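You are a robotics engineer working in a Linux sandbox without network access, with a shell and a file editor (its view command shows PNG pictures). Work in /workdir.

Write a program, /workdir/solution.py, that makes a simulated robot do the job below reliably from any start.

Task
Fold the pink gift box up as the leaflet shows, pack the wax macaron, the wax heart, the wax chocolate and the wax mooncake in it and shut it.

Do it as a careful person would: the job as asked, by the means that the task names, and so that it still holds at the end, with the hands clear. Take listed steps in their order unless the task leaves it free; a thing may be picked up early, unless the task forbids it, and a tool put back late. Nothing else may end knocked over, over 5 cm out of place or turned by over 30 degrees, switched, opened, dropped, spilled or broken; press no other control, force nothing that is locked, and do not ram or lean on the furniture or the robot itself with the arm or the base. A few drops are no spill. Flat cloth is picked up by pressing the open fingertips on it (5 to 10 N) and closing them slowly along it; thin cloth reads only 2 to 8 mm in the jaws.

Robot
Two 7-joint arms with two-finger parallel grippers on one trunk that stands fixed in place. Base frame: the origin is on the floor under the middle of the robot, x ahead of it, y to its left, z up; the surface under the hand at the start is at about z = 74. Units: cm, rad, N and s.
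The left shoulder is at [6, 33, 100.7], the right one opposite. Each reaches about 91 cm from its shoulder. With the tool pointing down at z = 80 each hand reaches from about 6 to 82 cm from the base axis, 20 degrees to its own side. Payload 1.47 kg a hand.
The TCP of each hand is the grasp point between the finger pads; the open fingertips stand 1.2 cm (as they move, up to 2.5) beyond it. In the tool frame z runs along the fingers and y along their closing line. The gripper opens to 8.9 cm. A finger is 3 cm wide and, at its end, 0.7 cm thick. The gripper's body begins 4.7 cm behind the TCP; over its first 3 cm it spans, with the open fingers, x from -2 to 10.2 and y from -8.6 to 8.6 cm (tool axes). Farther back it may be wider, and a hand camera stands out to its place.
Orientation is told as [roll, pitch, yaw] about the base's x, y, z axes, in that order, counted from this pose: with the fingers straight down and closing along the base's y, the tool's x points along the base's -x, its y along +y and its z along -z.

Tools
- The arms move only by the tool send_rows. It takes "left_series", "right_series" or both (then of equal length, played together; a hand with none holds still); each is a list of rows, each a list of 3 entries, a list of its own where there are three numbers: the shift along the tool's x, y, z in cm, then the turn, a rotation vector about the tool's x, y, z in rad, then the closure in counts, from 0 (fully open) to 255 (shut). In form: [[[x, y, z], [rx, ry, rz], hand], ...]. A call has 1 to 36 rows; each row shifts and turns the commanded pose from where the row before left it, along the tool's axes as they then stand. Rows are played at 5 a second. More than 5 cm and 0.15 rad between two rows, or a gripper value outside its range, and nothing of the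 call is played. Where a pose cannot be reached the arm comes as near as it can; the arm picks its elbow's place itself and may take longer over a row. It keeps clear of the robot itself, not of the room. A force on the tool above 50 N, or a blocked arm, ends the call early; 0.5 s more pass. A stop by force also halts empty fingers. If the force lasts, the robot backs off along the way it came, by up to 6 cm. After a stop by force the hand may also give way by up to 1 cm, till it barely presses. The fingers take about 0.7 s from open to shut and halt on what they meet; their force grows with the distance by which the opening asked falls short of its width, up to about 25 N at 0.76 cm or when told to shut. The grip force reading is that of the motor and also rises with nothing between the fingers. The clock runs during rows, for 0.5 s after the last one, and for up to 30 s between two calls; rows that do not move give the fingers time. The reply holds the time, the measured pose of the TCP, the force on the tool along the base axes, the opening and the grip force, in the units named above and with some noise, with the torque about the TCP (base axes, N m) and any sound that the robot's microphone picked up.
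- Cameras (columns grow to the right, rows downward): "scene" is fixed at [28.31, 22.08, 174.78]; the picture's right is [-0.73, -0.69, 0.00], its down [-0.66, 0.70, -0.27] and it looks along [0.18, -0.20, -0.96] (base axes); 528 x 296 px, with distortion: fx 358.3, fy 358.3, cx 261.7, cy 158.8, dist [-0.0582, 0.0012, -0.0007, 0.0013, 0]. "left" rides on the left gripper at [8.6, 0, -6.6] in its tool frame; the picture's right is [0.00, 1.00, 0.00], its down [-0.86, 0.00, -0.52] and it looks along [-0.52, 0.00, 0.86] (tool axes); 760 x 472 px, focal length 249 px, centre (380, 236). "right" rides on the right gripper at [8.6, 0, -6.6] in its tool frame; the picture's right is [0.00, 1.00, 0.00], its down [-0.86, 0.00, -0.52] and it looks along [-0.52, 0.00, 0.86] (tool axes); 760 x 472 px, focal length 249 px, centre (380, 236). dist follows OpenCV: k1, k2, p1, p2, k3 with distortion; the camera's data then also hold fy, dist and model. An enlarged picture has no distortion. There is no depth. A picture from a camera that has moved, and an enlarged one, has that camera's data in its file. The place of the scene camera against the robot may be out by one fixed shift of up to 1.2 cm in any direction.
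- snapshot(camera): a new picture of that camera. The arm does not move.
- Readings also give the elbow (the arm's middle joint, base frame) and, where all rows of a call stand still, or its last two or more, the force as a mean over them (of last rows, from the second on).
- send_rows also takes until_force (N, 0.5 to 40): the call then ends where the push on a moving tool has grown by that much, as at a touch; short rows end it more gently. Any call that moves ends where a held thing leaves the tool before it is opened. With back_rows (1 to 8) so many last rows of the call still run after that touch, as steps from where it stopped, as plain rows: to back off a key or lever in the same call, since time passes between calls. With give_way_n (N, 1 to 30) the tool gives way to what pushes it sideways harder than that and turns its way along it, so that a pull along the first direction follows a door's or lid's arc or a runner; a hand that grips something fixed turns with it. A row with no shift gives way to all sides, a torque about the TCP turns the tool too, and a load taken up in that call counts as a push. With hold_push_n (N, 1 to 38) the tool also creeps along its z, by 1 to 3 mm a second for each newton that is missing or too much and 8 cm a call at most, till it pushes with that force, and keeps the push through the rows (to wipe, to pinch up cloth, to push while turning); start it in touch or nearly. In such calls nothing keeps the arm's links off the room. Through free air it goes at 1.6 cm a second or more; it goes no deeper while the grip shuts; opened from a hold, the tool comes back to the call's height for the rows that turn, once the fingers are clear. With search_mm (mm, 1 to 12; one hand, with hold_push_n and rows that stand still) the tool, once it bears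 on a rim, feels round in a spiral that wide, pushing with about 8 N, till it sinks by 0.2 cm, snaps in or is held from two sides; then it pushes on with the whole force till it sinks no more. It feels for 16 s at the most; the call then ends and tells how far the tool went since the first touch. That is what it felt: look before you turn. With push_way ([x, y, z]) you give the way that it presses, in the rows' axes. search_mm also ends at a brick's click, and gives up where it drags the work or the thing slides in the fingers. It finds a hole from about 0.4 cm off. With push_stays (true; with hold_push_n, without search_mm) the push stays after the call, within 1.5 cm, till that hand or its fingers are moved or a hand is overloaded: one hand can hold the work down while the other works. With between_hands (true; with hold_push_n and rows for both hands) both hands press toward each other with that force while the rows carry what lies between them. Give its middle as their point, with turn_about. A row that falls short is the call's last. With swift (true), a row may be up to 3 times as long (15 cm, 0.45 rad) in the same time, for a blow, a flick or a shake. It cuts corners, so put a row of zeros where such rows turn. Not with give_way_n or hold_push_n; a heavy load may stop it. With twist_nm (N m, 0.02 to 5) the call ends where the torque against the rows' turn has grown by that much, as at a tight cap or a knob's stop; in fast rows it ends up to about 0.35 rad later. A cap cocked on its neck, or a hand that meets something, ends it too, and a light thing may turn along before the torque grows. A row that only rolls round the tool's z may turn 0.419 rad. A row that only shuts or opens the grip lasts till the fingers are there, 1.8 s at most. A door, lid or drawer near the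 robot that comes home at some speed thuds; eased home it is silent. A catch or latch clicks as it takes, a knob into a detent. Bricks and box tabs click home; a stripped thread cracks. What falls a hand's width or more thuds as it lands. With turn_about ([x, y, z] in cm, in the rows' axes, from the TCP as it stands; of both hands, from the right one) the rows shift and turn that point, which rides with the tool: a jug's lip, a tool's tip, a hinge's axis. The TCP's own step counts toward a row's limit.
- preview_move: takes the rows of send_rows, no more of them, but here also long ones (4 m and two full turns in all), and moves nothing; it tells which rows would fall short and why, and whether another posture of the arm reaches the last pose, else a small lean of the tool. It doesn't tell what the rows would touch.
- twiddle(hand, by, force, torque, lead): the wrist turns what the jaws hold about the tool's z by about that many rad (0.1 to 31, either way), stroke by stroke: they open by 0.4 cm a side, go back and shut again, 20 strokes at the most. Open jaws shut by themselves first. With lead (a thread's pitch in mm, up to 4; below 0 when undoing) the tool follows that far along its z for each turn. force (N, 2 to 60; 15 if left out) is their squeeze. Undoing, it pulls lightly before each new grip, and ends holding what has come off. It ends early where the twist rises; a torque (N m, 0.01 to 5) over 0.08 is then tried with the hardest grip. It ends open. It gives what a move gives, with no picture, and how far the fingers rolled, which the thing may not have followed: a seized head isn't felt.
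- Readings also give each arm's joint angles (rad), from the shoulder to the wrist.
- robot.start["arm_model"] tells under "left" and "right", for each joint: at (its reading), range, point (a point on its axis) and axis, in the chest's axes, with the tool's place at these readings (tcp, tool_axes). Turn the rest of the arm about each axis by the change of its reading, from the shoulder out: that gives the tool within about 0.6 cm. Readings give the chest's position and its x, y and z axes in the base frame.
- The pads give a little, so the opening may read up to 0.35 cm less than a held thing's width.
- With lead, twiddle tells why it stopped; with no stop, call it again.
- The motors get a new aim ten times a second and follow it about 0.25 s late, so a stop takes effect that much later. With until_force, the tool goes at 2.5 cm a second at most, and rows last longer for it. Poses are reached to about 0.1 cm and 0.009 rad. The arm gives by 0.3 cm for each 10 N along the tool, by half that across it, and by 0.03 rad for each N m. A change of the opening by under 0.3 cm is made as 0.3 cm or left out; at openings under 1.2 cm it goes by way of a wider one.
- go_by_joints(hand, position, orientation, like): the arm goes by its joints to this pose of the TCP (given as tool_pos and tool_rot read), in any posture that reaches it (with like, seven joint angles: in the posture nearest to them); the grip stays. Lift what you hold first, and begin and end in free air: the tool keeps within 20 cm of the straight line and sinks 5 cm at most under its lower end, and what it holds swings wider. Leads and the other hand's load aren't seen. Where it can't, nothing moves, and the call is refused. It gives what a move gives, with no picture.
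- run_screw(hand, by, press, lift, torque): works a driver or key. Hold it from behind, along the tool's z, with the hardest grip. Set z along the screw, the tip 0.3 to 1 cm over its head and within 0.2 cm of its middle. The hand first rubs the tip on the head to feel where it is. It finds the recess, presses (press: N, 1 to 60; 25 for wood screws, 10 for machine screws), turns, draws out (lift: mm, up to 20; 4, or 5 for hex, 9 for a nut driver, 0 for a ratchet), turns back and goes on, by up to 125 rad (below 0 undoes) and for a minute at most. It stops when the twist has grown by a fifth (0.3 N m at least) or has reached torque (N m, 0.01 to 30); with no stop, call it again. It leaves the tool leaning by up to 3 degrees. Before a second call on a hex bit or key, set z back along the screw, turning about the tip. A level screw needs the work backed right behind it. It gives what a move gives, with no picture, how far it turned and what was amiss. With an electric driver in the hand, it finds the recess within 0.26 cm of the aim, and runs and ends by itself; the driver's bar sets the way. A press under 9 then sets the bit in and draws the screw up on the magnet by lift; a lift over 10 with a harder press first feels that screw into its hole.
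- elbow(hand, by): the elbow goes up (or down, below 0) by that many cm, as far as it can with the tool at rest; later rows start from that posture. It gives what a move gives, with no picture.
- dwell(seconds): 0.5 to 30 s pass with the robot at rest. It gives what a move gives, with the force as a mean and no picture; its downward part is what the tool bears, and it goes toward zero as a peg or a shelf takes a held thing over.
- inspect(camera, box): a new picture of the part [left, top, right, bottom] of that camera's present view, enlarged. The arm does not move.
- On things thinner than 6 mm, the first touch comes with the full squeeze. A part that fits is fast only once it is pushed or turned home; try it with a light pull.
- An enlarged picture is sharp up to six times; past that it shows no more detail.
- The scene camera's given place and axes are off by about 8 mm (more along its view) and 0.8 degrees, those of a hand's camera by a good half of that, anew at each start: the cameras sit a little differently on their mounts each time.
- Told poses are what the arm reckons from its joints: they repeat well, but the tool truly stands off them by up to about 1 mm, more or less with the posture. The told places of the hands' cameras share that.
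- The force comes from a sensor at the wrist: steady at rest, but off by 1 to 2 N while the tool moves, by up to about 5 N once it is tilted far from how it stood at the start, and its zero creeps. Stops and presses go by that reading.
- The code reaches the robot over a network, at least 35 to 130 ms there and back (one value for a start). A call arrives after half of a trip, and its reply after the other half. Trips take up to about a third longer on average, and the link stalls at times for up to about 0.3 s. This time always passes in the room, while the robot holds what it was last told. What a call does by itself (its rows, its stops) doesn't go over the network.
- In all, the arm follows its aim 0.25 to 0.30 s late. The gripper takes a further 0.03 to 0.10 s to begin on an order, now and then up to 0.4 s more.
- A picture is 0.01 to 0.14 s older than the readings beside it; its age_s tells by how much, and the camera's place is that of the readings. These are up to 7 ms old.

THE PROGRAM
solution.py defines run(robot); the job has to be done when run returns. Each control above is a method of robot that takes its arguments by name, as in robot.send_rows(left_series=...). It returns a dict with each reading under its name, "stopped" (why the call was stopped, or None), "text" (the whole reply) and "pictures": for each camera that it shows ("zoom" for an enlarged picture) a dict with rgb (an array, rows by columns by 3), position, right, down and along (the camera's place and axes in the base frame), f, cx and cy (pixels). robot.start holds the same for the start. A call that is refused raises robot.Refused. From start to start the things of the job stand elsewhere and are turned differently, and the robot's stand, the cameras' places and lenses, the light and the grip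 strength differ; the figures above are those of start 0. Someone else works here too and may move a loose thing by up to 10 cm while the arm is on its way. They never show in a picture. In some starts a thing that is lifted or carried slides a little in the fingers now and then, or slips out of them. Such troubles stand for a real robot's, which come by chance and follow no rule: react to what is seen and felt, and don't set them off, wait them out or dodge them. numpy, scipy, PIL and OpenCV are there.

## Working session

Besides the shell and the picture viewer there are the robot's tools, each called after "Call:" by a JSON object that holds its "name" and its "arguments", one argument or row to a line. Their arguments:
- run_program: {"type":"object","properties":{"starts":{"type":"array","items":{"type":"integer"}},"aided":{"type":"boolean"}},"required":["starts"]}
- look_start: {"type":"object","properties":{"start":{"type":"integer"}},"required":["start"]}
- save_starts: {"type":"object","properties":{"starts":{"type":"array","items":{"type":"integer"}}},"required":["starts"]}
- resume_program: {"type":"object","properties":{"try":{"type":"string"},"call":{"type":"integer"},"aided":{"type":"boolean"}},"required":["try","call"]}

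Start 0 reads:
clock: 0.0
left_tool_pos: [40.73, 21.97, 105.66]
left_tool_rot: [0.0, 0.0, 0.0]
left_contact_force: [0.0, 0.0, 0.0]
left_wrist_torque: [0.0, 0.0, 0.0]
left_width: 8.88
left_finger_force: 0.3
left_joint angles: [1.342, -0.609, -0.778, 2.147, -0.415, 1.466, -2.433]
left_elbow: [6.5, 47.2, 126.89]
right_tool_pos: [43.67, -15.26, 99.51]
right_tool_rot: [0.0, 0.0, 0.0]
right_contact_force: [0.0, 0.0, 0.0]
right_wrist_torque: [0.0, 0.0, 0.0]
right_width: 8.88
right_finger_force: 0.0
right_joint angles: [1.456, -0.335, -0.911, 2.159, -0.281, 1.206, -2.466]
right_elbow: [9.38, -40.0, 129.4]
chest position: [-0.0, 0.0, 100.69]
chest axes: [[1.0, -0.0002, 0.0], [0.0002, 1.0, 0.0], [0.0, 0.0, 1.0]]
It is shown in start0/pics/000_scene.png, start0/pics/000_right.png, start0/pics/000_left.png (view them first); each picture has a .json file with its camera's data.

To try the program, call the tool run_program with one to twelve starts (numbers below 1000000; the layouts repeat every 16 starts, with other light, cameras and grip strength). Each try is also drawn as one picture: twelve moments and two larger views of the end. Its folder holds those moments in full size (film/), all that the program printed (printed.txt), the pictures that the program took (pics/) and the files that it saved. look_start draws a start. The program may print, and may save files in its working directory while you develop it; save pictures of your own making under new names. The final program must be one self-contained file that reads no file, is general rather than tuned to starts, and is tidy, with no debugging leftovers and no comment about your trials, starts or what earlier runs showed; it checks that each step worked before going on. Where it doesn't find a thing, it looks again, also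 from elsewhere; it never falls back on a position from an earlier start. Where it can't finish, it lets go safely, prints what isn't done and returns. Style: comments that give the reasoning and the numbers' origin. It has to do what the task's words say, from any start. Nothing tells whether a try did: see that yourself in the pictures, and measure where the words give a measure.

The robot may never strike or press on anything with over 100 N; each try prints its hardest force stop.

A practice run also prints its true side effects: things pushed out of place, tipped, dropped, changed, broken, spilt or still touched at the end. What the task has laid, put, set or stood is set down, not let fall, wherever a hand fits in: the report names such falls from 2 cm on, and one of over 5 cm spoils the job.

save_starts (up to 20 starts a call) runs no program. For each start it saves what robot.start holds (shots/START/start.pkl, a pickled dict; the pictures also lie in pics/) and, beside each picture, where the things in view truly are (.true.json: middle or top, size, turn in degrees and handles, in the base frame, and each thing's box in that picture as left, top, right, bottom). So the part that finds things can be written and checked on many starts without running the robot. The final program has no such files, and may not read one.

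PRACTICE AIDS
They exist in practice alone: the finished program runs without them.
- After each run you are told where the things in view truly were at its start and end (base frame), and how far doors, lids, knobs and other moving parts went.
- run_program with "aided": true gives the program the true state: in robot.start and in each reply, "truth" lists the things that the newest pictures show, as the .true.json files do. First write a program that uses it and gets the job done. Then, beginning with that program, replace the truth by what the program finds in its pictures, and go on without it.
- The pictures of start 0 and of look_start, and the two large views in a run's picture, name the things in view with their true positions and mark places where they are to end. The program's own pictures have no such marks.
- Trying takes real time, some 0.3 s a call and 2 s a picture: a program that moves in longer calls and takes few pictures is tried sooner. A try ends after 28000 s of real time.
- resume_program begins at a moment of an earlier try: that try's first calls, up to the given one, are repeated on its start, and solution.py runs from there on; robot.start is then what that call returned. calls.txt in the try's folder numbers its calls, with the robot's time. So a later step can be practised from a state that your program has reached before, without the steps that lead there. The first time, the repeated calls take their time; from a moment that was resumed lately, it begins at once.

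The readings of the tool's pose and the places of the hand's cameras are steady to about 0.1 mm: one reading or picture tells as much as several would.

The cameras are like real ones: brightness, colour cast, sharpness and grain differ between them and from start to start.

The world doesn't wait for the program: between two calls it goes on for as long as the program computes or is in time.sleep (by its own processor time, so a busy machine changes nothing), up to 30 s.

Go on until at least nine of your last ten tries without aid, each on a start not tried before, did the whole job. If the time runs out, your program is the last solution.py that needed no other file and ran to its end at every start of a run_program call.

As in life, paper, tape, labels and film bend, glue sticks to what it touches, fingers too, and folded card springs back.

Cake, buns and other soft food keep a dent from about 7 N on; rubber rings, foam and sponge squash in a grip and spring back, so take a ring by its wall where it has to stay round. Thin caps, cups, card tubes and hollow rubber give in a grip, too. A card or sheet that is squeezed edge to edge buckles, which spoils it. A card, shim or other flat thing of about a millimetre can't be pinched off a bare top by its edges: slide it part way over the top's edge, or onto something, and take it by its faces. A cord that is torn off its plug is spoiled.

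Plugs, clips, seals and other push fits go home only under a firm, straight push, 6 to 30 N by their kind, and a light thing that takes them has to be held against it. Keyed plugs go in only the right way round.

```bash
cd /workdir; ls -laR . | head -100; cat start0/pics/*.json; nproc; free -g; python3 -c "import sys, numpy, scipy, cv2, PIL; print(sys.version, numpy.__version__, scipy.__version__, cv2.__version__, PIL.__version__)"
```

```text
.:
total 16
drwxr-xr-x  4 agent agent 4096 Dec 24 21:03 .
drwxr-xr-x 22 root  root  4096 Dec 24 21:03 ..
drwxr-xr-x  2 agent agent 4096 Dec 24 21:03 pics
drwxr-xr-x  3 agent agent 4096 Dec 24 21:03 start0

./pics:
total 8
drwxr-xr-x 2 agent agent 4096 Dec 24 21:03 .
drwxr-xr-x 4 agent agent 4096 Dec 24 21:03 ..

./start0:
total 12
drwxr-xr-x 3 agent agent 4096 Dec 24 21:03 .
drwxr-xr-x 4 agent agent 4096 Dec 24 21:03 ..
drwxr-xr-x 2 agent agent 4096 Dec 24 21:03 pics

./start0/pics:
total 1236
drwxr-xr-x 2 agent agent   4096 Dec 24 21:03 .
drwxr-xr-x 3 agent agent   4096 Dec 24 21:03 ..
-rw-r--r-- 1 agent agent    195 Jan  1  1970 000_left.json
-rw-r--r-- 1 agent agent 495983 Jan  1  1970 000_left.png
-rw-r--r-- 1 agent agent    195 Jan  1  1970 000_right.json
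-rw-r--r-- 1 agent agent 485048 Jan  1  1970 000_right.png
-rw-r--r-- 1 agent agent    275 Jan  1  1970 000_scene.json
-rw-r--r-- 1 agent agent 255813 Jan  1  1970 000_scene.png
{"position": [32.14, 21.94, 112.22], "right": [-0.0006, 1.0, -0.0016], "down": [0.8569, 0.0013, 0.5155], "along": [0.5155, -0.0011, -0.8569], "f": 249.2, "cx": 380.0, "cy": 236.0, "age_s": 0.025}{"position": [35.15, -15.22, 106.12], "right": [0.0002, 1.0, -0.0011], "down": [0.8568, 0.0004, 0.5156], "along": [0.5156, -0.0011, -0.8568], "f": 249.2, "cx": 380.0, "cy": 236.0, "age_s": 0.018}{"position": [28.31, 22.08, 174.78], "right": [-0.7282, -0.6854, 0.0], "down": [-0.6601, 0.7014, -0.269], "along": [0.1844, -0.1959, -0.9631], "f": 358.3, "cx": 261.7, "cy": 158.8, "fy": 358.3, "dist": [-0.0582, 0.0012, -0.0007, 0.0013, 0], "model": "radial", "age_s": 0.064}2
               total        used        free      shared  buff/cache   available
Mem:               3           0           3           0           0           3
Swap:              0           0           0
3.13.15 (main, Aug  5 2026, 12:25:43) [GCC 15.3.0] 2.3.5 1.16.1 4.12.0 12.3.0
```

View /workdir/start0/pics/000_scene.png

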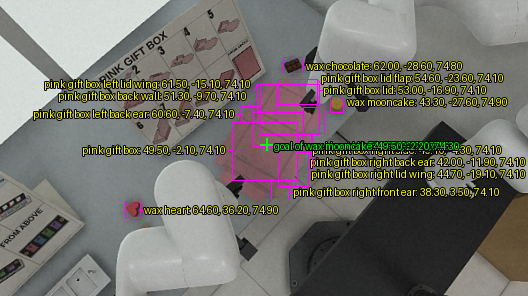

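View /workdir/start0/pics/000_right.png

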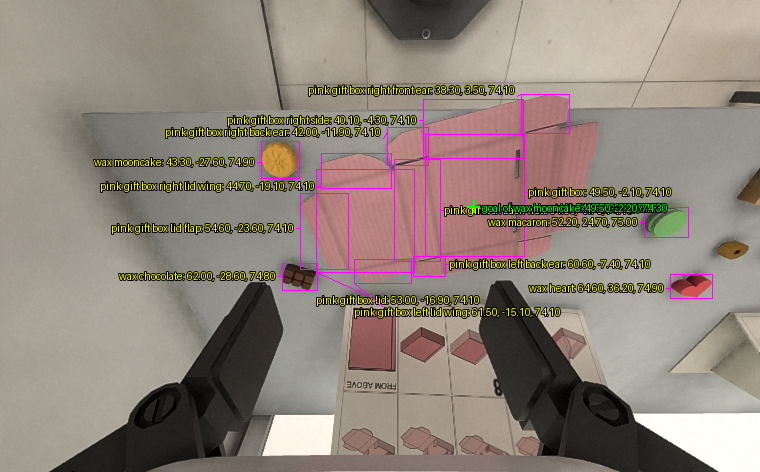

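View /workdir/start0/pics/000_left.png

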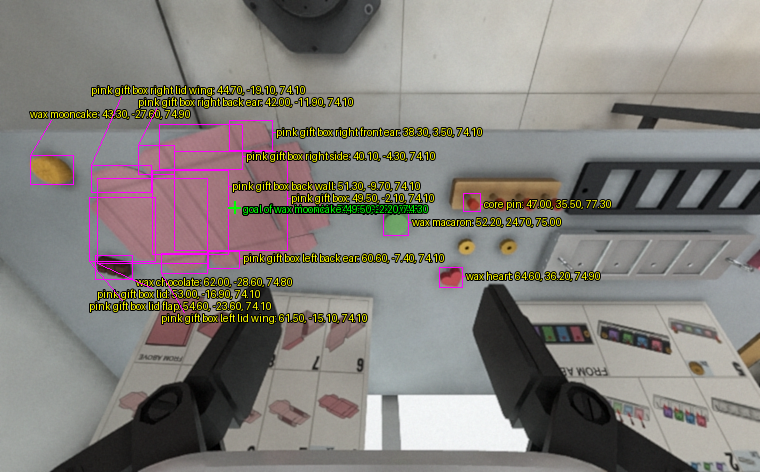

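Call:
{"name": "save_starts", "arguments": {
  "starts": [0,1,2,3,4,5,6,7,8,9,10,11,12,13,14,15]
}}

```text
shots/0: start.pkl, pics/000_scene.true.json, pics/000_right.true.json, pics/000_left.true.json
shots/1: start.pkl, pics/000_scene.true.json, pics/000_right.true.json, pics/000_left.true.json
shots/2: start.pkl, pics/000_scene.true.json, pics/000_right.true.json, pics/000_left.true.json
shots/3: start.pkl, pics/000_scene.true.json, pics/000_right.true.json, pics/000_left.true.json
shots/4: start.pkl, pics/000_scene.true.json, pics/000_right.true.json, pics/000_left.true.json
shots/5: start.pkl, pics/000_scene.true.json, pics/000_right.true.json, pics/000_left.true.json
shots/6: start.pkl, pics/000_scene.true.json, pics/000_right.true.json, pics/000_left.true.json
shots/7: start.pkl, pics/000_scene.true.json, pics/000_right.true.json, pics/000_left.true.json
shots/8: start.pkl, pics/000_scene.true.json, pics/000_right.true.json, pics/000_left.true.json
shots/9: start.pkl, pics/000_scene.true.json, pics/000_right.true.json, pics/000_left.true.json
shots/10: start.pkl, pics/000_scene.true.json, pics/000_right.true.json, pics/000_left.true.json
shots/11: start.pkl, pics/000_scene.true.json, pics/000_right.true.json, pics/000_left.true.json
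shots/12: start.pkl, pics/000_scene.true.json, pics/000_right.true.json, pics/000_left.true.json
shots/13: start.pkl, pics/000_scene.true.json, pics/000_right.true.json, pics/000_left.true.json
shots/14: start.pkl, pics/000_scene.true.json, pics/000_right.true.json, pics/000_left.true.json
shots/15: start.pkl, pics/000_scene.true.json, pics/000_right.true.json, pics/000_left.true.json
```

```bash
cd /workdir; ls shots/0 shots/0/pics; python3 -m json.tool shots/0/pics/000_right.true.json | tr -d ' \n' | sed 's/},{/},\n{/g'; echo; python3 - <<'E'
import pickle
s=pickle.load(open('shots/0/start.pkl','rb'))
for k,v in s.items():
    if k=='pictures':
        for c,p in v.items():
            print(c,{a:(b if a!='rgb' else b.shape) for a,b in p.items()})
    else: print(k,v)
E
```

```text
shots/0:
pics
start.pkl

shots/0/pics:
000_left.json
000_left.png
000_left.true.json
000_right.json
000_right.png
000_right.true.json
000_scene.json
000_scene.png
000_scene.true.json
{"time_s":0.0,"things":[{"name":"pinkgiftbox","centre":[49.5,-2.1,74.1],"size":[15.3,11.8,0.3],"yaw":-167.0,"tilt":0,"foot_top_z":[74.0,74.3],"box":[425,134,524,256]},
{"name":"waxmacaron","centre":[52.2,24.7,75.0],"size":[4.2,4.1,2.0],"yaw":-151.0,"tilt":0,"foot_top_z":[74.0,76.0],"box":[644,207,688,237]},
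{"name":"pinkgiftboxinside","top":[49.5,-2.2,74.3],"size":[12.6,8.1],"yaw":-167.0},
{"name":"waxheart","centre":[64.6,36.2,74.9],"size":[4.3,3.6,1.8],"yaw":125.0,"tilt":0,"foot_top_z":[74.0,75.8],"box":[670,274,712,298]},
{"name":"waxchocolate","centre":[62.0,-28.6,74.8],"size":[4.8,3.2,1.7],"yaw":67.0,"tilt":0,"foot_top_z":[74.0,75.7],"box":[282,263,317,290]},
{"name":"waxmooncake","centre":[43.3,-27.6,74.9],"size":[4.1,4.0,1.9],"yaw":-128.0,"tilt":0,"foot_top_z":[74.0,75.9],"box":[261,141,299,178]},
{"name":"pinkgiftboxrightbackear","centre":[42.0,-11.9,74.1],"handles":[[42.7,-13.4,74.1]],"moves":"turns","axis":[-0.97,-0.23,0.0],"pivot":[41.4,-9.7,74.1],"now":0.0,"shut_open":[90.0,0.0],"box":[387,127,428,165]},
{"name":"pinkgiftboxrightlidwing","centre":[44.7,-19.1,74.1],"handles":[[44.0,-20.2,74.1]],"moves":"turns","axis":[-0.23,0.97,0.0],"pivot":[46.0,-18.6,74.1],"now":0.0,"shut_open":[90.0,0.0],"box":[321,153,391,188]},
{"name":"pinkgiftboxbackwall","centre":[51.3,-9.7,74.1],"moves":"turns","axis":[-0.97,-0.23,0.0],"pivot":[50.9,-7.8,74.1],"now":-0.0,"shut_open":[90.0,0.0],"box":[394,159,440,261]},
{"name":"pinkgiftboxlid","centre":[53.0,-16.9,74.1],"moves":"turns","axis":[-0.97,-0.23,0.0],"pivot":[51.8,-11.6,74.1],"now":-0.0,"shut_open":[90.0,0.0],"box":[316,169,414,272]},
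{"name":"pinkgiftboxrightside","centre":[40.1,-4.3,74.1],"moves":"turns","axis":[-0.23,0.97,0.0],"pivot":[42.0,-3.8,74.1],"now":0.0,"shut_open":[90.0,0.0],"box":[423,99,523,158]},
{"name":"pinkgiftboxlidflap","centre":[54.6,-23.6,74.1],"handles":[[54.8,-24.4,74.1]],"moves":"turns","axis":[-0.97,-0.23,0.0],"pivot":[54.3,-22.1,74.1],"now":0.0,"shut_open":[90.0,0.0],"box":[300,193,348,269]},
{"name":"pinkgiftboxleftlidwing","centre":[61.5,-15.1,74.1],"handles":[[62.5,-15.7,74.1]],"moves":"turns","axis":[0.23,-0.97,0.0],"pivot":[60.0,-15.2,74.1],"now":0.0,"shut_open":[90.0,0.0],"box":[354,259,411,283]},
{"name":"corepin","centre":[47.0,35.5,77.3],"size":[1.5,1.5,5.2],"yaw":-90.0,"tilt":0,"foot_top_z":[74.7,79.9]},
{"name":"pinkgiftboxleftbackear","centre":[60.6,-7.4,74.1],"handles":[[60.2,-9.2,74.1]],"moves":"turns","axis":[-0.97,-0.23,0.0],"pivot":[60.2,-5.2,74.1],"now":0.0,"shut_open":[90.0,0.0],"box":[413,256,445,276]},
{"name":"pinkgiftboxrightfrontear","centre":[38.3,3.5,74.1],"handles":[[38.3,5.3,74.1]],"moves":"turns","axis":[0.97,0.23,0.0],"pivot":[38.8,1.1,74.1],"now":-0.0,"shut_open":[90.0,0.0],"box":[521,94,569,133]}]}
stopped None
text clock: 0.0
left_tool_pos: [40.73, 21.97, 105.66]
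left_tool_rot: [0.0, 0.0, 0.0]
left_contact_force: [0.0, 0.0, 0.0]
left_wrist_torque: [0.0, 0.0, 0.0]
left_width: 8.88
left_finger_force: 0.3
left_joint angles: [1.342, -0.609, -0.778, 2.147, -0.415, 1.466, -2.433]
left_elbow: [6.5, 47.2, 126.89]
right_tool_pos: [43.67, -15.26, 99.51]
right_tool_rot: [0.0, 0.0, 0.0]
right_contact_force: [0.0, 0.0, 0.0]
right_wrist_torque: [0.0, 0.0, 0.0]
right_width: 8.88
right_finger_force: 0.0
right_joint angles: [1.456, -0.335, -0.911, 2.159, -0.281, 1.206, -2.466]
right_elbow: [9.38, -40.0, 129.4]
chest position: [-0.0, 0.0, 100.69]
chest axes: [[1.0, -0.0002, 0.0], [0.0002, 1.0, 0.0], [0.0, 0.0, 1.0]]
clock 0.0
left_tool_pos [40.73, 21.97, 105.66]
left_tool_rot [0.0, 0.0, 0.0]
left_contact_force [0.0, 0.0, 0.0]
left_wrist_torque [0.0, 0.0, 0.0]
left_width 8.88
left_finger_force 0.3
left_joint angles [1.342, -0.609, -0.778, 2.147, -0.415, 1.466, -2.433]
left_elbow [6.5, 47.2, 126.89]
right_tool_pos [43.67, -15.26, 99.51]
right_tool_rot [0.0, 0.0, 0.0]
right_contact_force [0.0, 0.0, 0.0]
right_wrist_torque [0.0, 0.0, 0.0]
right_width 8.88
right_finger_force 0.0
right_joint angles [1.456, -0.335, -0.911, 2.159, -0.281, 1.206, -2.466]
right_elbow [9.38, -40.0, 129.4]
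chest position [-0.0, 0.0, 100.69]
chest axes [[1.0, -0.0002, 0.0], [0.0002, 1.0, 0.0], [0.0, 0.0, 1.0]]
scene {'position': array([ 28.31,  22.08, 174.78]), 'right': array([-0.7282, -0.6854,  0.    ]), 'down': array([-0.6601,  0.7014, -0.269 ]), 'along': array([ 0.1844, -0.1959, -0.9631]), 'f': 358.3, 'cx': 261.7, 'cy': 158.8, 'fy': 358.3, 'dist': array([-0.0582,  0.0012, -0.0007,  0.0013,  0.    ]), 'model': 'radial', 'age_s': 0.064, 'rgb': (296, 528, 3)}
right {'position': array([ 35.15, -15.22, 106.12]), 'right': array([ 2.0e-04,  1.0e+00, -1.1e-03]), 'down': array([8.568e-01, 4.000e-04, 5.156e-01]), 'along': array([ 0.5156, -0.0011, -0.8568]), 'f': 249.2, 'cx': 380.0, 'cy': 236.0, 'age_s': 0.018, 'rgb': (472, 760, 3)}
left {'position': array([ 32.14,  21.94, 112.22]), 'right': array([-6.0e-04,  1.0e+00, -1.6e-03]), 'down': array([0.8569, 0.0013, 0.5155]), 'along': array([ 0.5155, -0.0011, -0.8569]), 'f': 249.2, 'cx': 380.0, 'cy': 236.0, 'age_s': 0.025, 'rgb': (472, 760, 3)}
arm_model {'left': {'at': [1.34181, -0.60895, -0.77859, 2.14606, -0.41539, 1.4659, -2.43351], 'range': [[-3.05433, 3.05433], [-2.02458, 2.05949], [-3.05433, 3.05433], [-0.05236, 3.15905], [-3.05433, 3.05433], [-1.65806, 3.10669], [-3.05433, 3.05433]], 'point': [[6.0, 33.0, 0.0], [6.0, 33.0, 0.0], [2.2, 49.32, 24.03], [6.48, 47.17, 26.17], [34.96, 26.93, 29.64], [34.96, 26.93, 29.64], [40.74, 21.98, 19.94]], 'axis': [[0.0, 0.0, -1.0], [0.9739, 0.227, 0.0], [0.1298, -0.5571, -0.8203], [0.5626, 0.7226, -0.4017], [-0.7557, 0.6465, 0.1046], [0.6501, 0.7599, -0.0004], [0.0002, 0.0003, 1.0]], 'slides': [False, False, False, False, False, False, False], 'tcp': [40.73, 21.98, 4.96], 'tool_axes': [[-1.0, -0.0004, 0.0002], [-0.0004, 1.0, -0.0003], [-0.0002, -0.0003, -1.0]]}, 'right': {'at': [1.45595, -0.33458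, -0.91124, 2.15897, -0.28135, 1.20567, -2.46598], 'range': [[-3.05433, 3.05433], [-2.02458, 2.05949], [-3.05433, 3.05433], [-0.05236, 3.15905], [-3.05433, 3.05433], [-1.65806, 3.10669], [-3.05433, 3.05433]], 'point': [[6.0, -33.0, 0.0], [6.0, -33.0, 0.0], [4.9, -42.56, 27.68], [9.37, -40.01, 28.73], [37.76, -20.03, 23.47], [37.76, -20.03, 23.47], [43.69, -15.28, 13.77]], 'axis': [[0.0, 0.0, 1.0], [-0.9934, 0.1146, 0.0], [-0.0376, -0.3262, 0.9446], [-0.5232, 0.8117, 0.2595], [0.7292, 0.584, -0.3568], [-0.6251, 0.7805, 0.0001], [0.0003, 0.0003, -1.0]], 'slides': [False, False, False, False, False, False, False], 'tcp': [43.7, -15.27, -1.21], 'tool_axes': [[-1.0, 0.0003, -0.0003], [0.0003, 1.0, 0.0003], [0.0003, 0.0003, -1.0]]}}
```

```bash
cd /workdir; mkdir -p view; python3 - <<'E'
import pickle, numpy as np, cv2
for c in ['scene','right','left']:
    ims=[]
    for i in range(16):
        s=pickle.load(open(f'shots/{i}/start.pkl','rb'))
        im=s['pictures'][c]['rgb'][:,:,::-1].copy()
        if c!='scene': im=cv2.resize(im,(528,328),interpolation=cv2.INTER_AREA)
        cv2.putText(im,str(i),(5,20),0,0.7,(0,0,255),2)
        ims.append(im)
    cv2.imwrite(f'view/all_{c}.png',np.vstack([np.hstack(ims[r*4:r*4+4]) for r in range(4)]))
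E
```

```text
(no output)
```

View /workdir/view/all_scene.png

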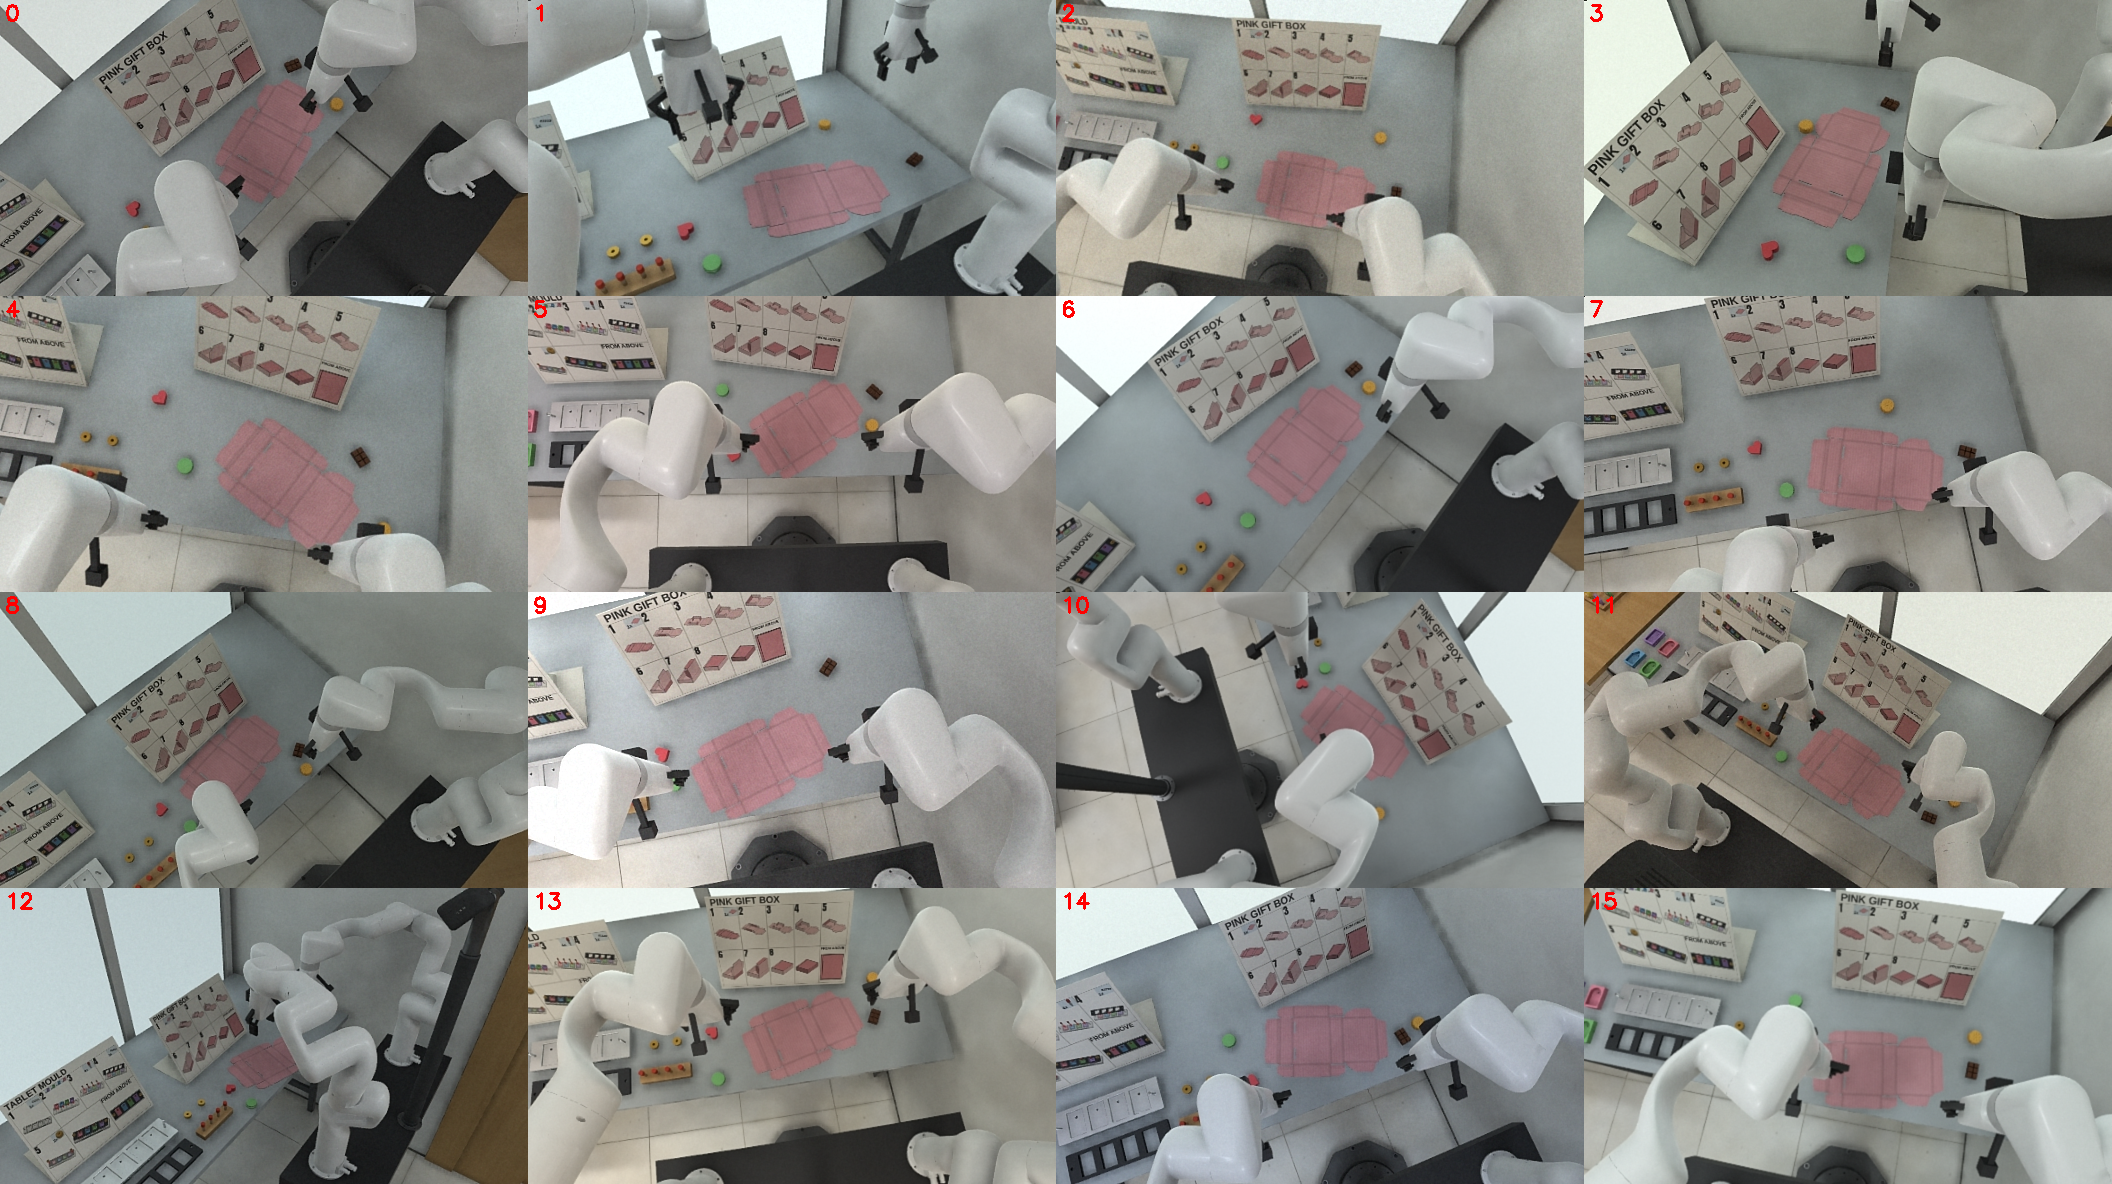

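View /workdir/view/all_right.png

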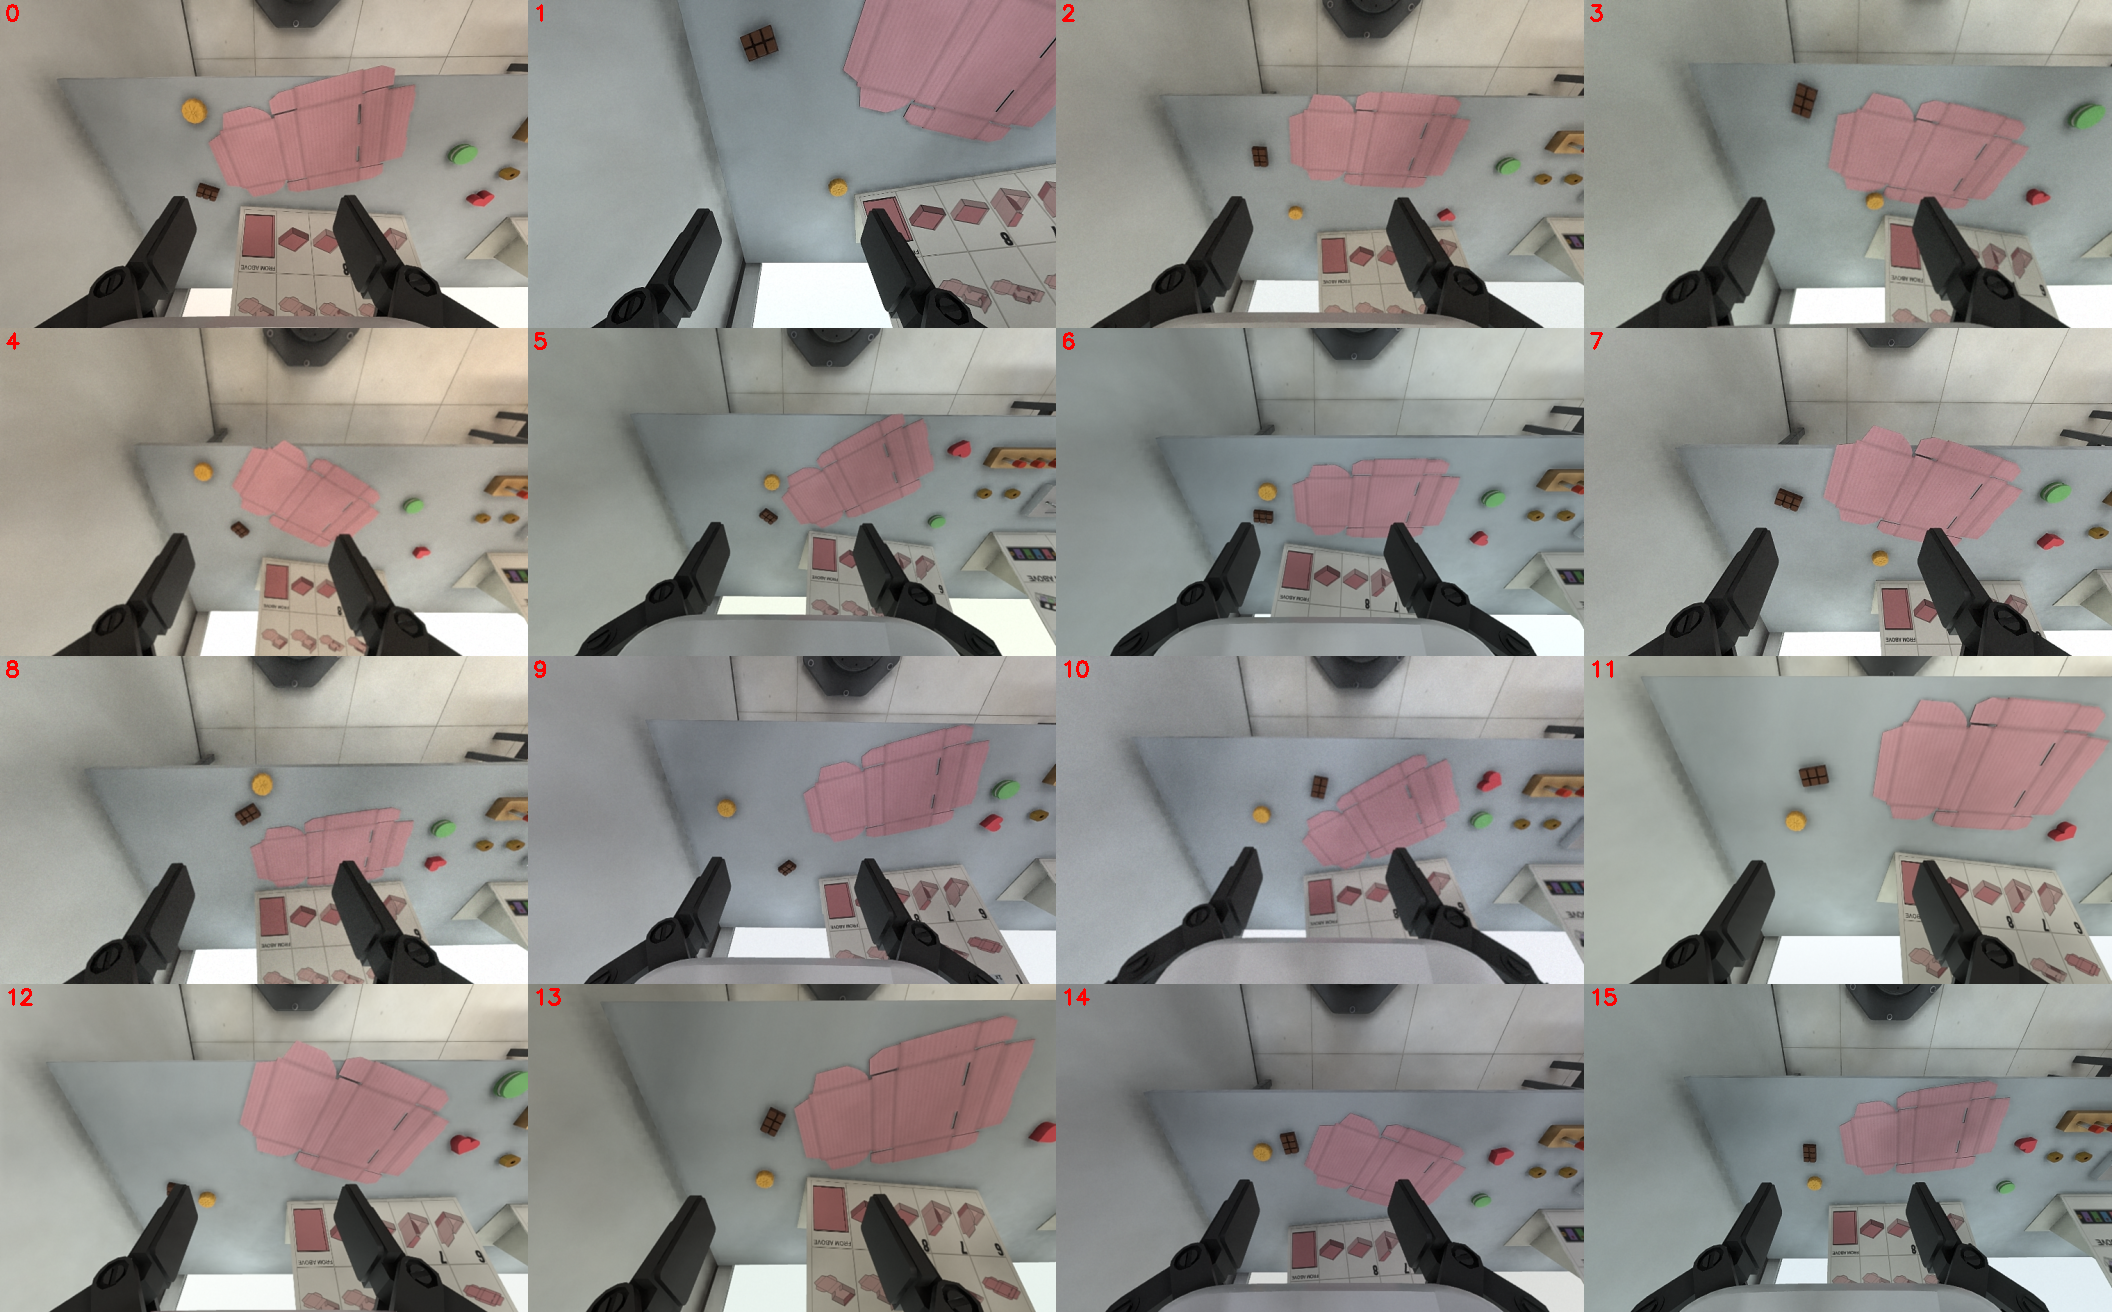

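```bash
cd /workdir; python3 - <<'E'
import json,pickle
import numpy as np
for i in range(16):
    th={}
    for c in ['scene','right','left']:
        for t in json.load(open(f'shots/{i}/pics/000_{c}.true.json'))['things']:
            th[t['name']]=t
    s=pickle.load(open(f'shots/{i}/start.pkl','rb'))
    b=th['pink gift box']
    print(i,b['centre'],b['size'],b['yaw'],[ (n[4:8],th[n]['centre'][:2],th[n]['size'],th[n]['yaw']) for n in th if n.startswith('wax')])
    print('    ',s['left_tool_pos'],s['left_tool_rot'],s['right_tool_pos'],s['right_tool_rot'],s['chest position'], [n for n in th if not n.startswith('wax') and not n.startswith('pink gift box')])
    if i in (0,1,2):
        a=np.radians(b['yaw']);R=np.array([[np.cos(a),np.sin(a)],[-np.sin(a),np.cos(a)]])
        for n,t in th.items():
            if 'pivot' in t:
                f=lambda p:np.round(R@(np.array(p[:2])-b['centre'][:2]),1)
                print('       ',n,f(t['centre']),f(t['pivot']),np.round(R@t['axis'][:2],1),t['shut_open'],[f(h) for h in t.get('handles',[])])
E
```

```text
0 [49.5, -2.1, 74.1] [15.3, 11.8, 0.3] -167.0 [('maca', [52.2, 24.7], [4.2, 4.1, 2.0], -151.0), ('hear', [64.6, 36.2], [4.3, 3.6, 1.8], 125.0), ('choc', [62.0, -28.6], [4.8, 3.2, 1.7], 67.0), ('moon', [43.3, -27.6], [4.1, 4.0, 1.9], -128.0)]
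     [40.73, 21.97, 105.66] [0.0, 0.0, 0.0] [43.67, -15.26, 99.51] [0.0, 0.0, 0.0] [-0.0, 0.0, 100.69] ['core pin']
        pink gift box right back ear [9.5 7.9] [9.6 5.6] [1. 0.] [90.0, 0.0] [array([9.2, 9.5])]
        pink gift box right lid wing [ 8.5 15.5] [ 7.1 15.3] [ 0. -1.] [90.0, 0.0] [array([ 9.4, 16.4])]
        pink gift box back wall [-0.   7.8] [-0.1  5.9] [1. 0.] [90.0, 0.0] []
        pink gift box lid [-0.1 15.2] [-0.1  9.8] [1. 0.] [90.0, 0.0] []
        pink gift box right side [9.7 0. ] [ 7.7 -0. ] [ 0. -1.] [90.0, 0.0] []
        pink gift box lid flap [-0.1 22.1] [-0.2 20.6] [1. 0.] [90.0, 0.0] [array([-0.1, 22.9])]
        pink gift box left lid wing [-8.8 15.4] [-7.3 15.1] [-0.  1.] [90.0, 0.0] [array([-9.6, 16.2])]
        pink gift box left back ear [-9.6  7.7] [-9.7  5.4] [1. 0.] [90.0, 0.0] [array([-8.8,  9.3])]
        pink gift box right front ear [ 9.7 -8. ] [ 9.7 -5.5] [-1. -0.] [90.0, 0.0] [array([ 9.2, -9.7])]
1 [43.9, -6.8, 74.1] [15.3, 11.8, 0.3] 168.0 [('maca', [34.3, 20.4], [4.2, 4.1, 2.0], -105.0), ('hear', [46.1, 23.7], [4.3, 3.6, 1.8], 133.0), ('choc', [40.8, -44.0], [4.8, 3.2, 1.7], 107.0), ('moon', [67.7, -29.0], [4.1, 4.0, 1.9], -156.0)]
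     [43.93, 14.49, 104.77] [0.0, 0.0, 0.0] [51.29, -39.33, 99.87] [-0.002, 0.0, 0.0] [-0.0, 0.0, 100.69] ['core pin']
        pink gift box left lid wing [-8.5 15.5] [-7.  15.3] [0. 1.] [90.0, 0.0] [array([-9.4, 16.4])]
        pink gift box lid flap [ 0.2 22.1] [ 0.1 20.6] [ 1. -0.] [90.0, 0.0] [array([ 0.1, 22.9])]
        pink gift box inner wall [ -0.  -12.5] [ -0.  -10.5] [-1.  0.] [90.0, 0.0] [array([ -0.1, -13.5])]
        pink gift box wall top [ -0.1 -10.2] [-0.1 -9.8] [-1.  0.] [90.0, 0.0] []
        pink gift box lid [ 0.2 15.2] [0.1 9.8] [ 1. -0.] [90.0, 0.0] []
        pink gift box front wall [-0.1 -7.9] [ 0.  -5.9] [-1.  0.] [90.0, 0.0] []
        pink gift box right front ear [ 9.6 -8.1] [ 9.7 -5.6] [-1.  0.] [90.0, 0.0] [array([ 9.2, -9.9])]
        pink gift box left back ear [-9.5  7.8] [-9.6  5.6] [ 1. -0.] [90.0, 0.0] [array([-8.7,  9.5])]
2 [48.9, -6.1, 74.1] [15.3, 11.8, 0.3] 177.0 [('maca', [53.3, 21.7], [4.2, 4.1, 2.0], -23.0), ('hear', [69.8, 13.6], [4.3, 3.6, 1.8], -86.0), ('choc', [51.3, -37.0], [4.8, 3.2, 1.7], 177.0), ('moon', [69.6, -29.9], [4.1, 4.0, 1.9], -21.0)]
     [43.81, 14.76, 101.23] [-0.002, 0.0, 0.002] [40.15, -23.0, 103.49] [0.0, 0.0, 0.0] [-0.01, -0.01, 100.7] ['core pin']
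        pink gift box inner wall [  0.  -12.4] [  0.1 -10.5] [-1. -0.] [90.0, 0.0] [array([  0. , -13.5])]
        pink gift box right lid wing [ 8.6 15.5] [ 7.2 15.2] [ 0. -1.] [90.0, 0.0] [array([ 9.6, 16.3])]
        pink gift box wall top [  0.  -10.2] [ 0.  -9.8] [-1. -0.] [90.0, 0.0] []
        pink gift box right front ear [ 9.6 -8. ] [ 9.7 -5.6] [-1. -0.] [90.0, 0.0] [array([ 9.2, -9.8])]
        pink gift box lid [ 0.  15.2] [-0.   9.8] [1. 0.] [90.0, 0.0] []
        pink gift box front wall [ 0.  -7.9] [ 0.  -5.9] [-1. -0.] [90.0, 0.0] []
        pink gift box lid flap [ 0.  22.1] [ 0.  20.6] [1. 0.] [90.0, 0.0] [array([-0. , 22.9])]
        pink gift box right back ear [9.6 7.8] [9.7 5.6] [1. 0.] [90.0, 0.0] [array([9.2, 9.4])]
3 [65.9, -15.4, 74.1] [15.3, 11.8, 0.3] 168.0 [('maca', [55.5, 5.7], [4.2, 4.1, 2.0], -136.0), ('hear', [74.5, 8.1], [4.3, 3.6, 1.8], 71.0), ('choc', [53.3, -42.9], [4.8, 3.2, 1.7], 159.0), ('moon', [75.4, -29.4], [4.1, 4.0, 1.9], -165.0)]
     [45.84, 6.16, 97.58] [0.0, 0.0, 0.0] [55.29, -36.31, 98.11] [0.0, -0.002, -0.002] [0.01, -0.01, 100.69] ['core pin']
4 [59.9, -5.9, 74.1] [15.3, 11.8, 0.3] 150.0 [('maca', [58.1, 17.1], [4.2, 4.1, 2.0], -20.0), ('hear', [75.4, 27.1], [4.3, 3.6, 1.8], -45.0), ('choc', [66.9, -28.0], [4.8, 3.2, 1.7], 38.0), ('moon', [48.8, -35.3], [4.1, 4.0, 1.9], -70.0)]
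     [42.64, 18.01, 107.75] [0.0, -0.002, 0.0] [41.06, -21.32, 105.12] [0.0, 0.0, 0.0] [0.02, 0.01, 100.7] ['core pin']
5 [52.0, 1.0, 74.1] [15.3, 11.8, 0.3] -149.0 [('maca', [66.8, 24.0], [4.2, 4.1, 2.0], -140.0), ('hear', [44.8, 20.3], [4.3, 3.6, 1.8], -102.0), ('choc', [65.7, -26.1], [4.8, 3.2, 1.7], 46.0), ('moon', [54.2, -24.4], [4.1, 4.0, 1.9], 90.0)]
     [42.86, 17.45, 104.37] [0.0, 0.0, 0.0] [42.14, -19.01, 107.61] [-0.002, 0.0, -0.002] [0.01, 0.01, 100.69] ['core pin']
6 [58.9, 0.7, 74.1] [15.3, 11.8, 0.3] -180.0 [('maca', [56.9, 24.2], [4.2, 4.1, 2.0], -178.0), ('hear', [70.4, 27.2], [4.3, 3.6, 1.8], 27.0), ('choc', [62.6, -31.1], [4.8, 3.2, 1.7], -98.0), ('moon', [55.1, -28.9], [4.1, 4.0, 1.9], 81.0)]
     [44.35, 67.59, 102.18] [0.0, -0.002, 0.0] [43.24, -16.37, 101.92] [0.0, 0.0, 0.0] [-0.02, 0.0, 100.69] ['clamp frame', 'core pin', 'aluminium mould carrier']
7 [59.1, -0.5, 74.1] [15.3, 11.8, 0.3] 164.0 [('maca', [56.3, 20.9], [4.2, 4.1, 2.0], 23.0), ('hear', [69.5, 28.0], [4.3, 3.6, 1.8], -59.0), ('choc', [58.4, -31.8], [4.8, 3.2, 1.7], 64.0), ('moon', [75.9, -11.6], [4.1, 4.0, 1.9], 64.0)]
     [43.01, 17.04, 103.58] [-0.002, -0.002, 0.0] [47.3, -20.06, 97.64] [0.0, -0.002, 0.0] [-0.0, -0.0, 100.7] ['core pin']
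8 [64.3, 4.9, 74.1] [15.3, 11.8, 0.3] -171.0 [('maca', [56.9, 24.8], [4.2, 4.1, 2.0], 175.0), ('hear', [67.6, 28.0], [4.3, 3.6, 1.8], -36.0), ('choc', [52.8, -19.4], [4.8, 3.2, 1.7], -59.0), ('moon', [46.1, -16.2], [4.1, 4.0, 1.9], -165.0)]
     [41.72, 19.96, 106.29] [0.0, 0.0, -0.002] [43.32, -16.16, 101.08] [0.0, 0.002, 0.0] [-0.0, -0.0, 100.7] ['core pin']
9 [46.4, 0.0, 74.1] [15.3, 11.8, 0.3] -164.0 [('maca', [45.6, 20.5], [4.2, 4.1, 2.0], 79.0), ('hear', [54.6, 22.4], [4.3, 3.6, 1.8], 20.0), ('choc', [70.8, -28.1], [4.8, 3.2, 1.7], 135.0), ('moon', [51.2, -42.5], [4.1, 4.0, 1.9], -19.0)]
     [43.33, 16.29, 100.45] [0.0, 0.0, 0.0] [41.68, -26.85, 104.42] [0.0, 0.0, 0.0] [-0.02, 0.01, 100.69] ['core pin', 'brass thumb nut']
10 [55.3, 0.3, 74.1] [15.3, 11.8, 0.3] -147.0 [('maca', [55.9, 21.9], [4.2, 4.1, 2.0], 170.0), ('hear', [46.3, 19.3], [4.3, 3.6, 1.8], 171.0), ('choc', [47.9, -17.9], [4.8, 3.2, 1.7], 169.0), ('moon', [54.8, -31.8], [4.1, 4.0, 1.9], -98.0)]
     [44.1, 14.06, 102.88] [0.0, 0.0, 0.0] [42.9, -17.41, 103.84] [0.0, 0.0, 0.0] [-0.01, 0.0, 100.72] ['core pin']
11 [47.4, 8.8, 74.1] [15.3, 11.8, 0.3] 176.0 [('maca', [38.9, 27.9], [4.2, 4.1, 2.0], 155.0), ('hear', [59.6, 26.6], [4.3, 3.6, 1.8], 157.0), ('choc', [47.3, -26.3], [4.8, 3.2, 1.7], 99.0), ('moon', [56.7, -31.0], [4.1, 4.0, 1.9], -98.0)]
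     [42.52, 18.32, 108.12] [0.0, 0.0, 0.0] [46.63, -20.47, 99.53] [0.0, -0.002, 0.0] [0.0, -0.0, 100.7] []
12 [50.7, 4.9, 74.1] [15.3, 11.8, 0.3] 162.0 [('maca', [41.5, 26.8], [4.2, 4.1, 2.0], 9.0), ('hear', [53.2, 25.3], [4.3, 3.6, 1.8], 79.0), ('choc', [65.7, -35.4], [4.8, 3.2, 1.7], 74.0), ('moon', [68.8, -28.9], [4.1, 4.0, 1.9], -93.0)]
     [41.62, 20.27, 107.71] [0.0, 0.0, 0.0] [43.93, -14.6, 98.68] [0.0, 0.0, 0.0] [0.01, 0.01, 100.69] ['core pin']
13 [47.9, 1.2, 74.1] [15.3, 11.8, 0.3] -166.0 [('maca', [37.7, 25.3], [4.2, 4.1, 2.0], 164.0), ('hear', [53.5, 25.8], [4.3, 3.6, 1.8], 42.0), ('choc', [50.7, -27.1], [4.8, 3.2, 1.7], -28.0), ('moon', [64.5, -29.8], [4.1, 4.0, 1.9], -53.0)]
     [44.86, 21.17, 103.64] [0.0, 0.0, 0.0] [46.4, -23.84, 99.44] [0.0, 0.0, 0.0] [0.0, -0.01, 100.7] ['core pin']
14 [63.1, 4.4, 74.1] [15.3, 11.8, 0.3] 160.0 [('maca', [71.9, 28.5], [4.2, 4.1, 2.0], -45.0), ('hear', [57.0, 25.4], [4.3, 3.6, 1.8], -31.0), ('choc', [53.9, -22.6], [4.8, 3.2, 1.7], -170.0), ('moon', [56.1, -28.9], [4.1, 4.0, 1.9], -151.0)]
     [46.29, 23.23, 98.75] [0.0, 0.0, 0.0] [43.53, -15.76, 101.07] [0.0, -0.002, 0.0] [-0.01, 0.01, 100.68] ['core pin', 'pin block', 'brass thumb nut']
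15 [50.9, 0.7, 74.1] [15.3, 11.8, 0.3] -172.0 [('maca', [67.8, 24.8], [4.2, 4.1, 2.0], -24.0), ('hear', [53.1, 23.1], [4.3, 3.6, 1.8], -122.0), ('choc', [56.0, -31.1], [4.8, 3.2, 1.7], -4.0), ('moon', [66.3, -30.9], [4.1, 4.0, 1.9], 6.0)]
     [44.65, 12.41, 101.45] [0.0, 0.0, 0.0] [40.7, -21.93, 104.54] [-0.002, -0.002, 0.0] [0.0, 0.01, 100.69] ['core pin']
```

```bash
cd /workdir; cat > solution.py <<'E'
import numpy as np
from scipy.spatial.transform import Rotation as Rot
def run(robot):
    s=robot.start
    print([t['name'] for t in s['truth']] if isinstance(s['truth'],list) else s['truth'].keys())
    r=robot.inspect(camera='scene',box=[170,0,330,125])
    print(r['text'])
    print({k:v for k,v in r.items() if k not in('text','pictures','truth')})
    r=robot.go_by_joints(hand='right',position=[50,-2,104],orientation=[0,-0.3,0])
    print(r['text'])
    r=robot.snapshot(camera='right')
    print(r['text'])
    r=robot.send_rows(right_series=[[[0,0,0],[0,0,0],255]]*4)
    print(r['text'], r['pictures'].keys())
    r=robot.preview_move(right_series=[[[0,0,5],[0,0,0],255]]*4)
    print(r)
    r=robot.inspect(camera='right',box=[230,100,530,330])
    print(r['text'])
E
```

```text
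(no output)
```

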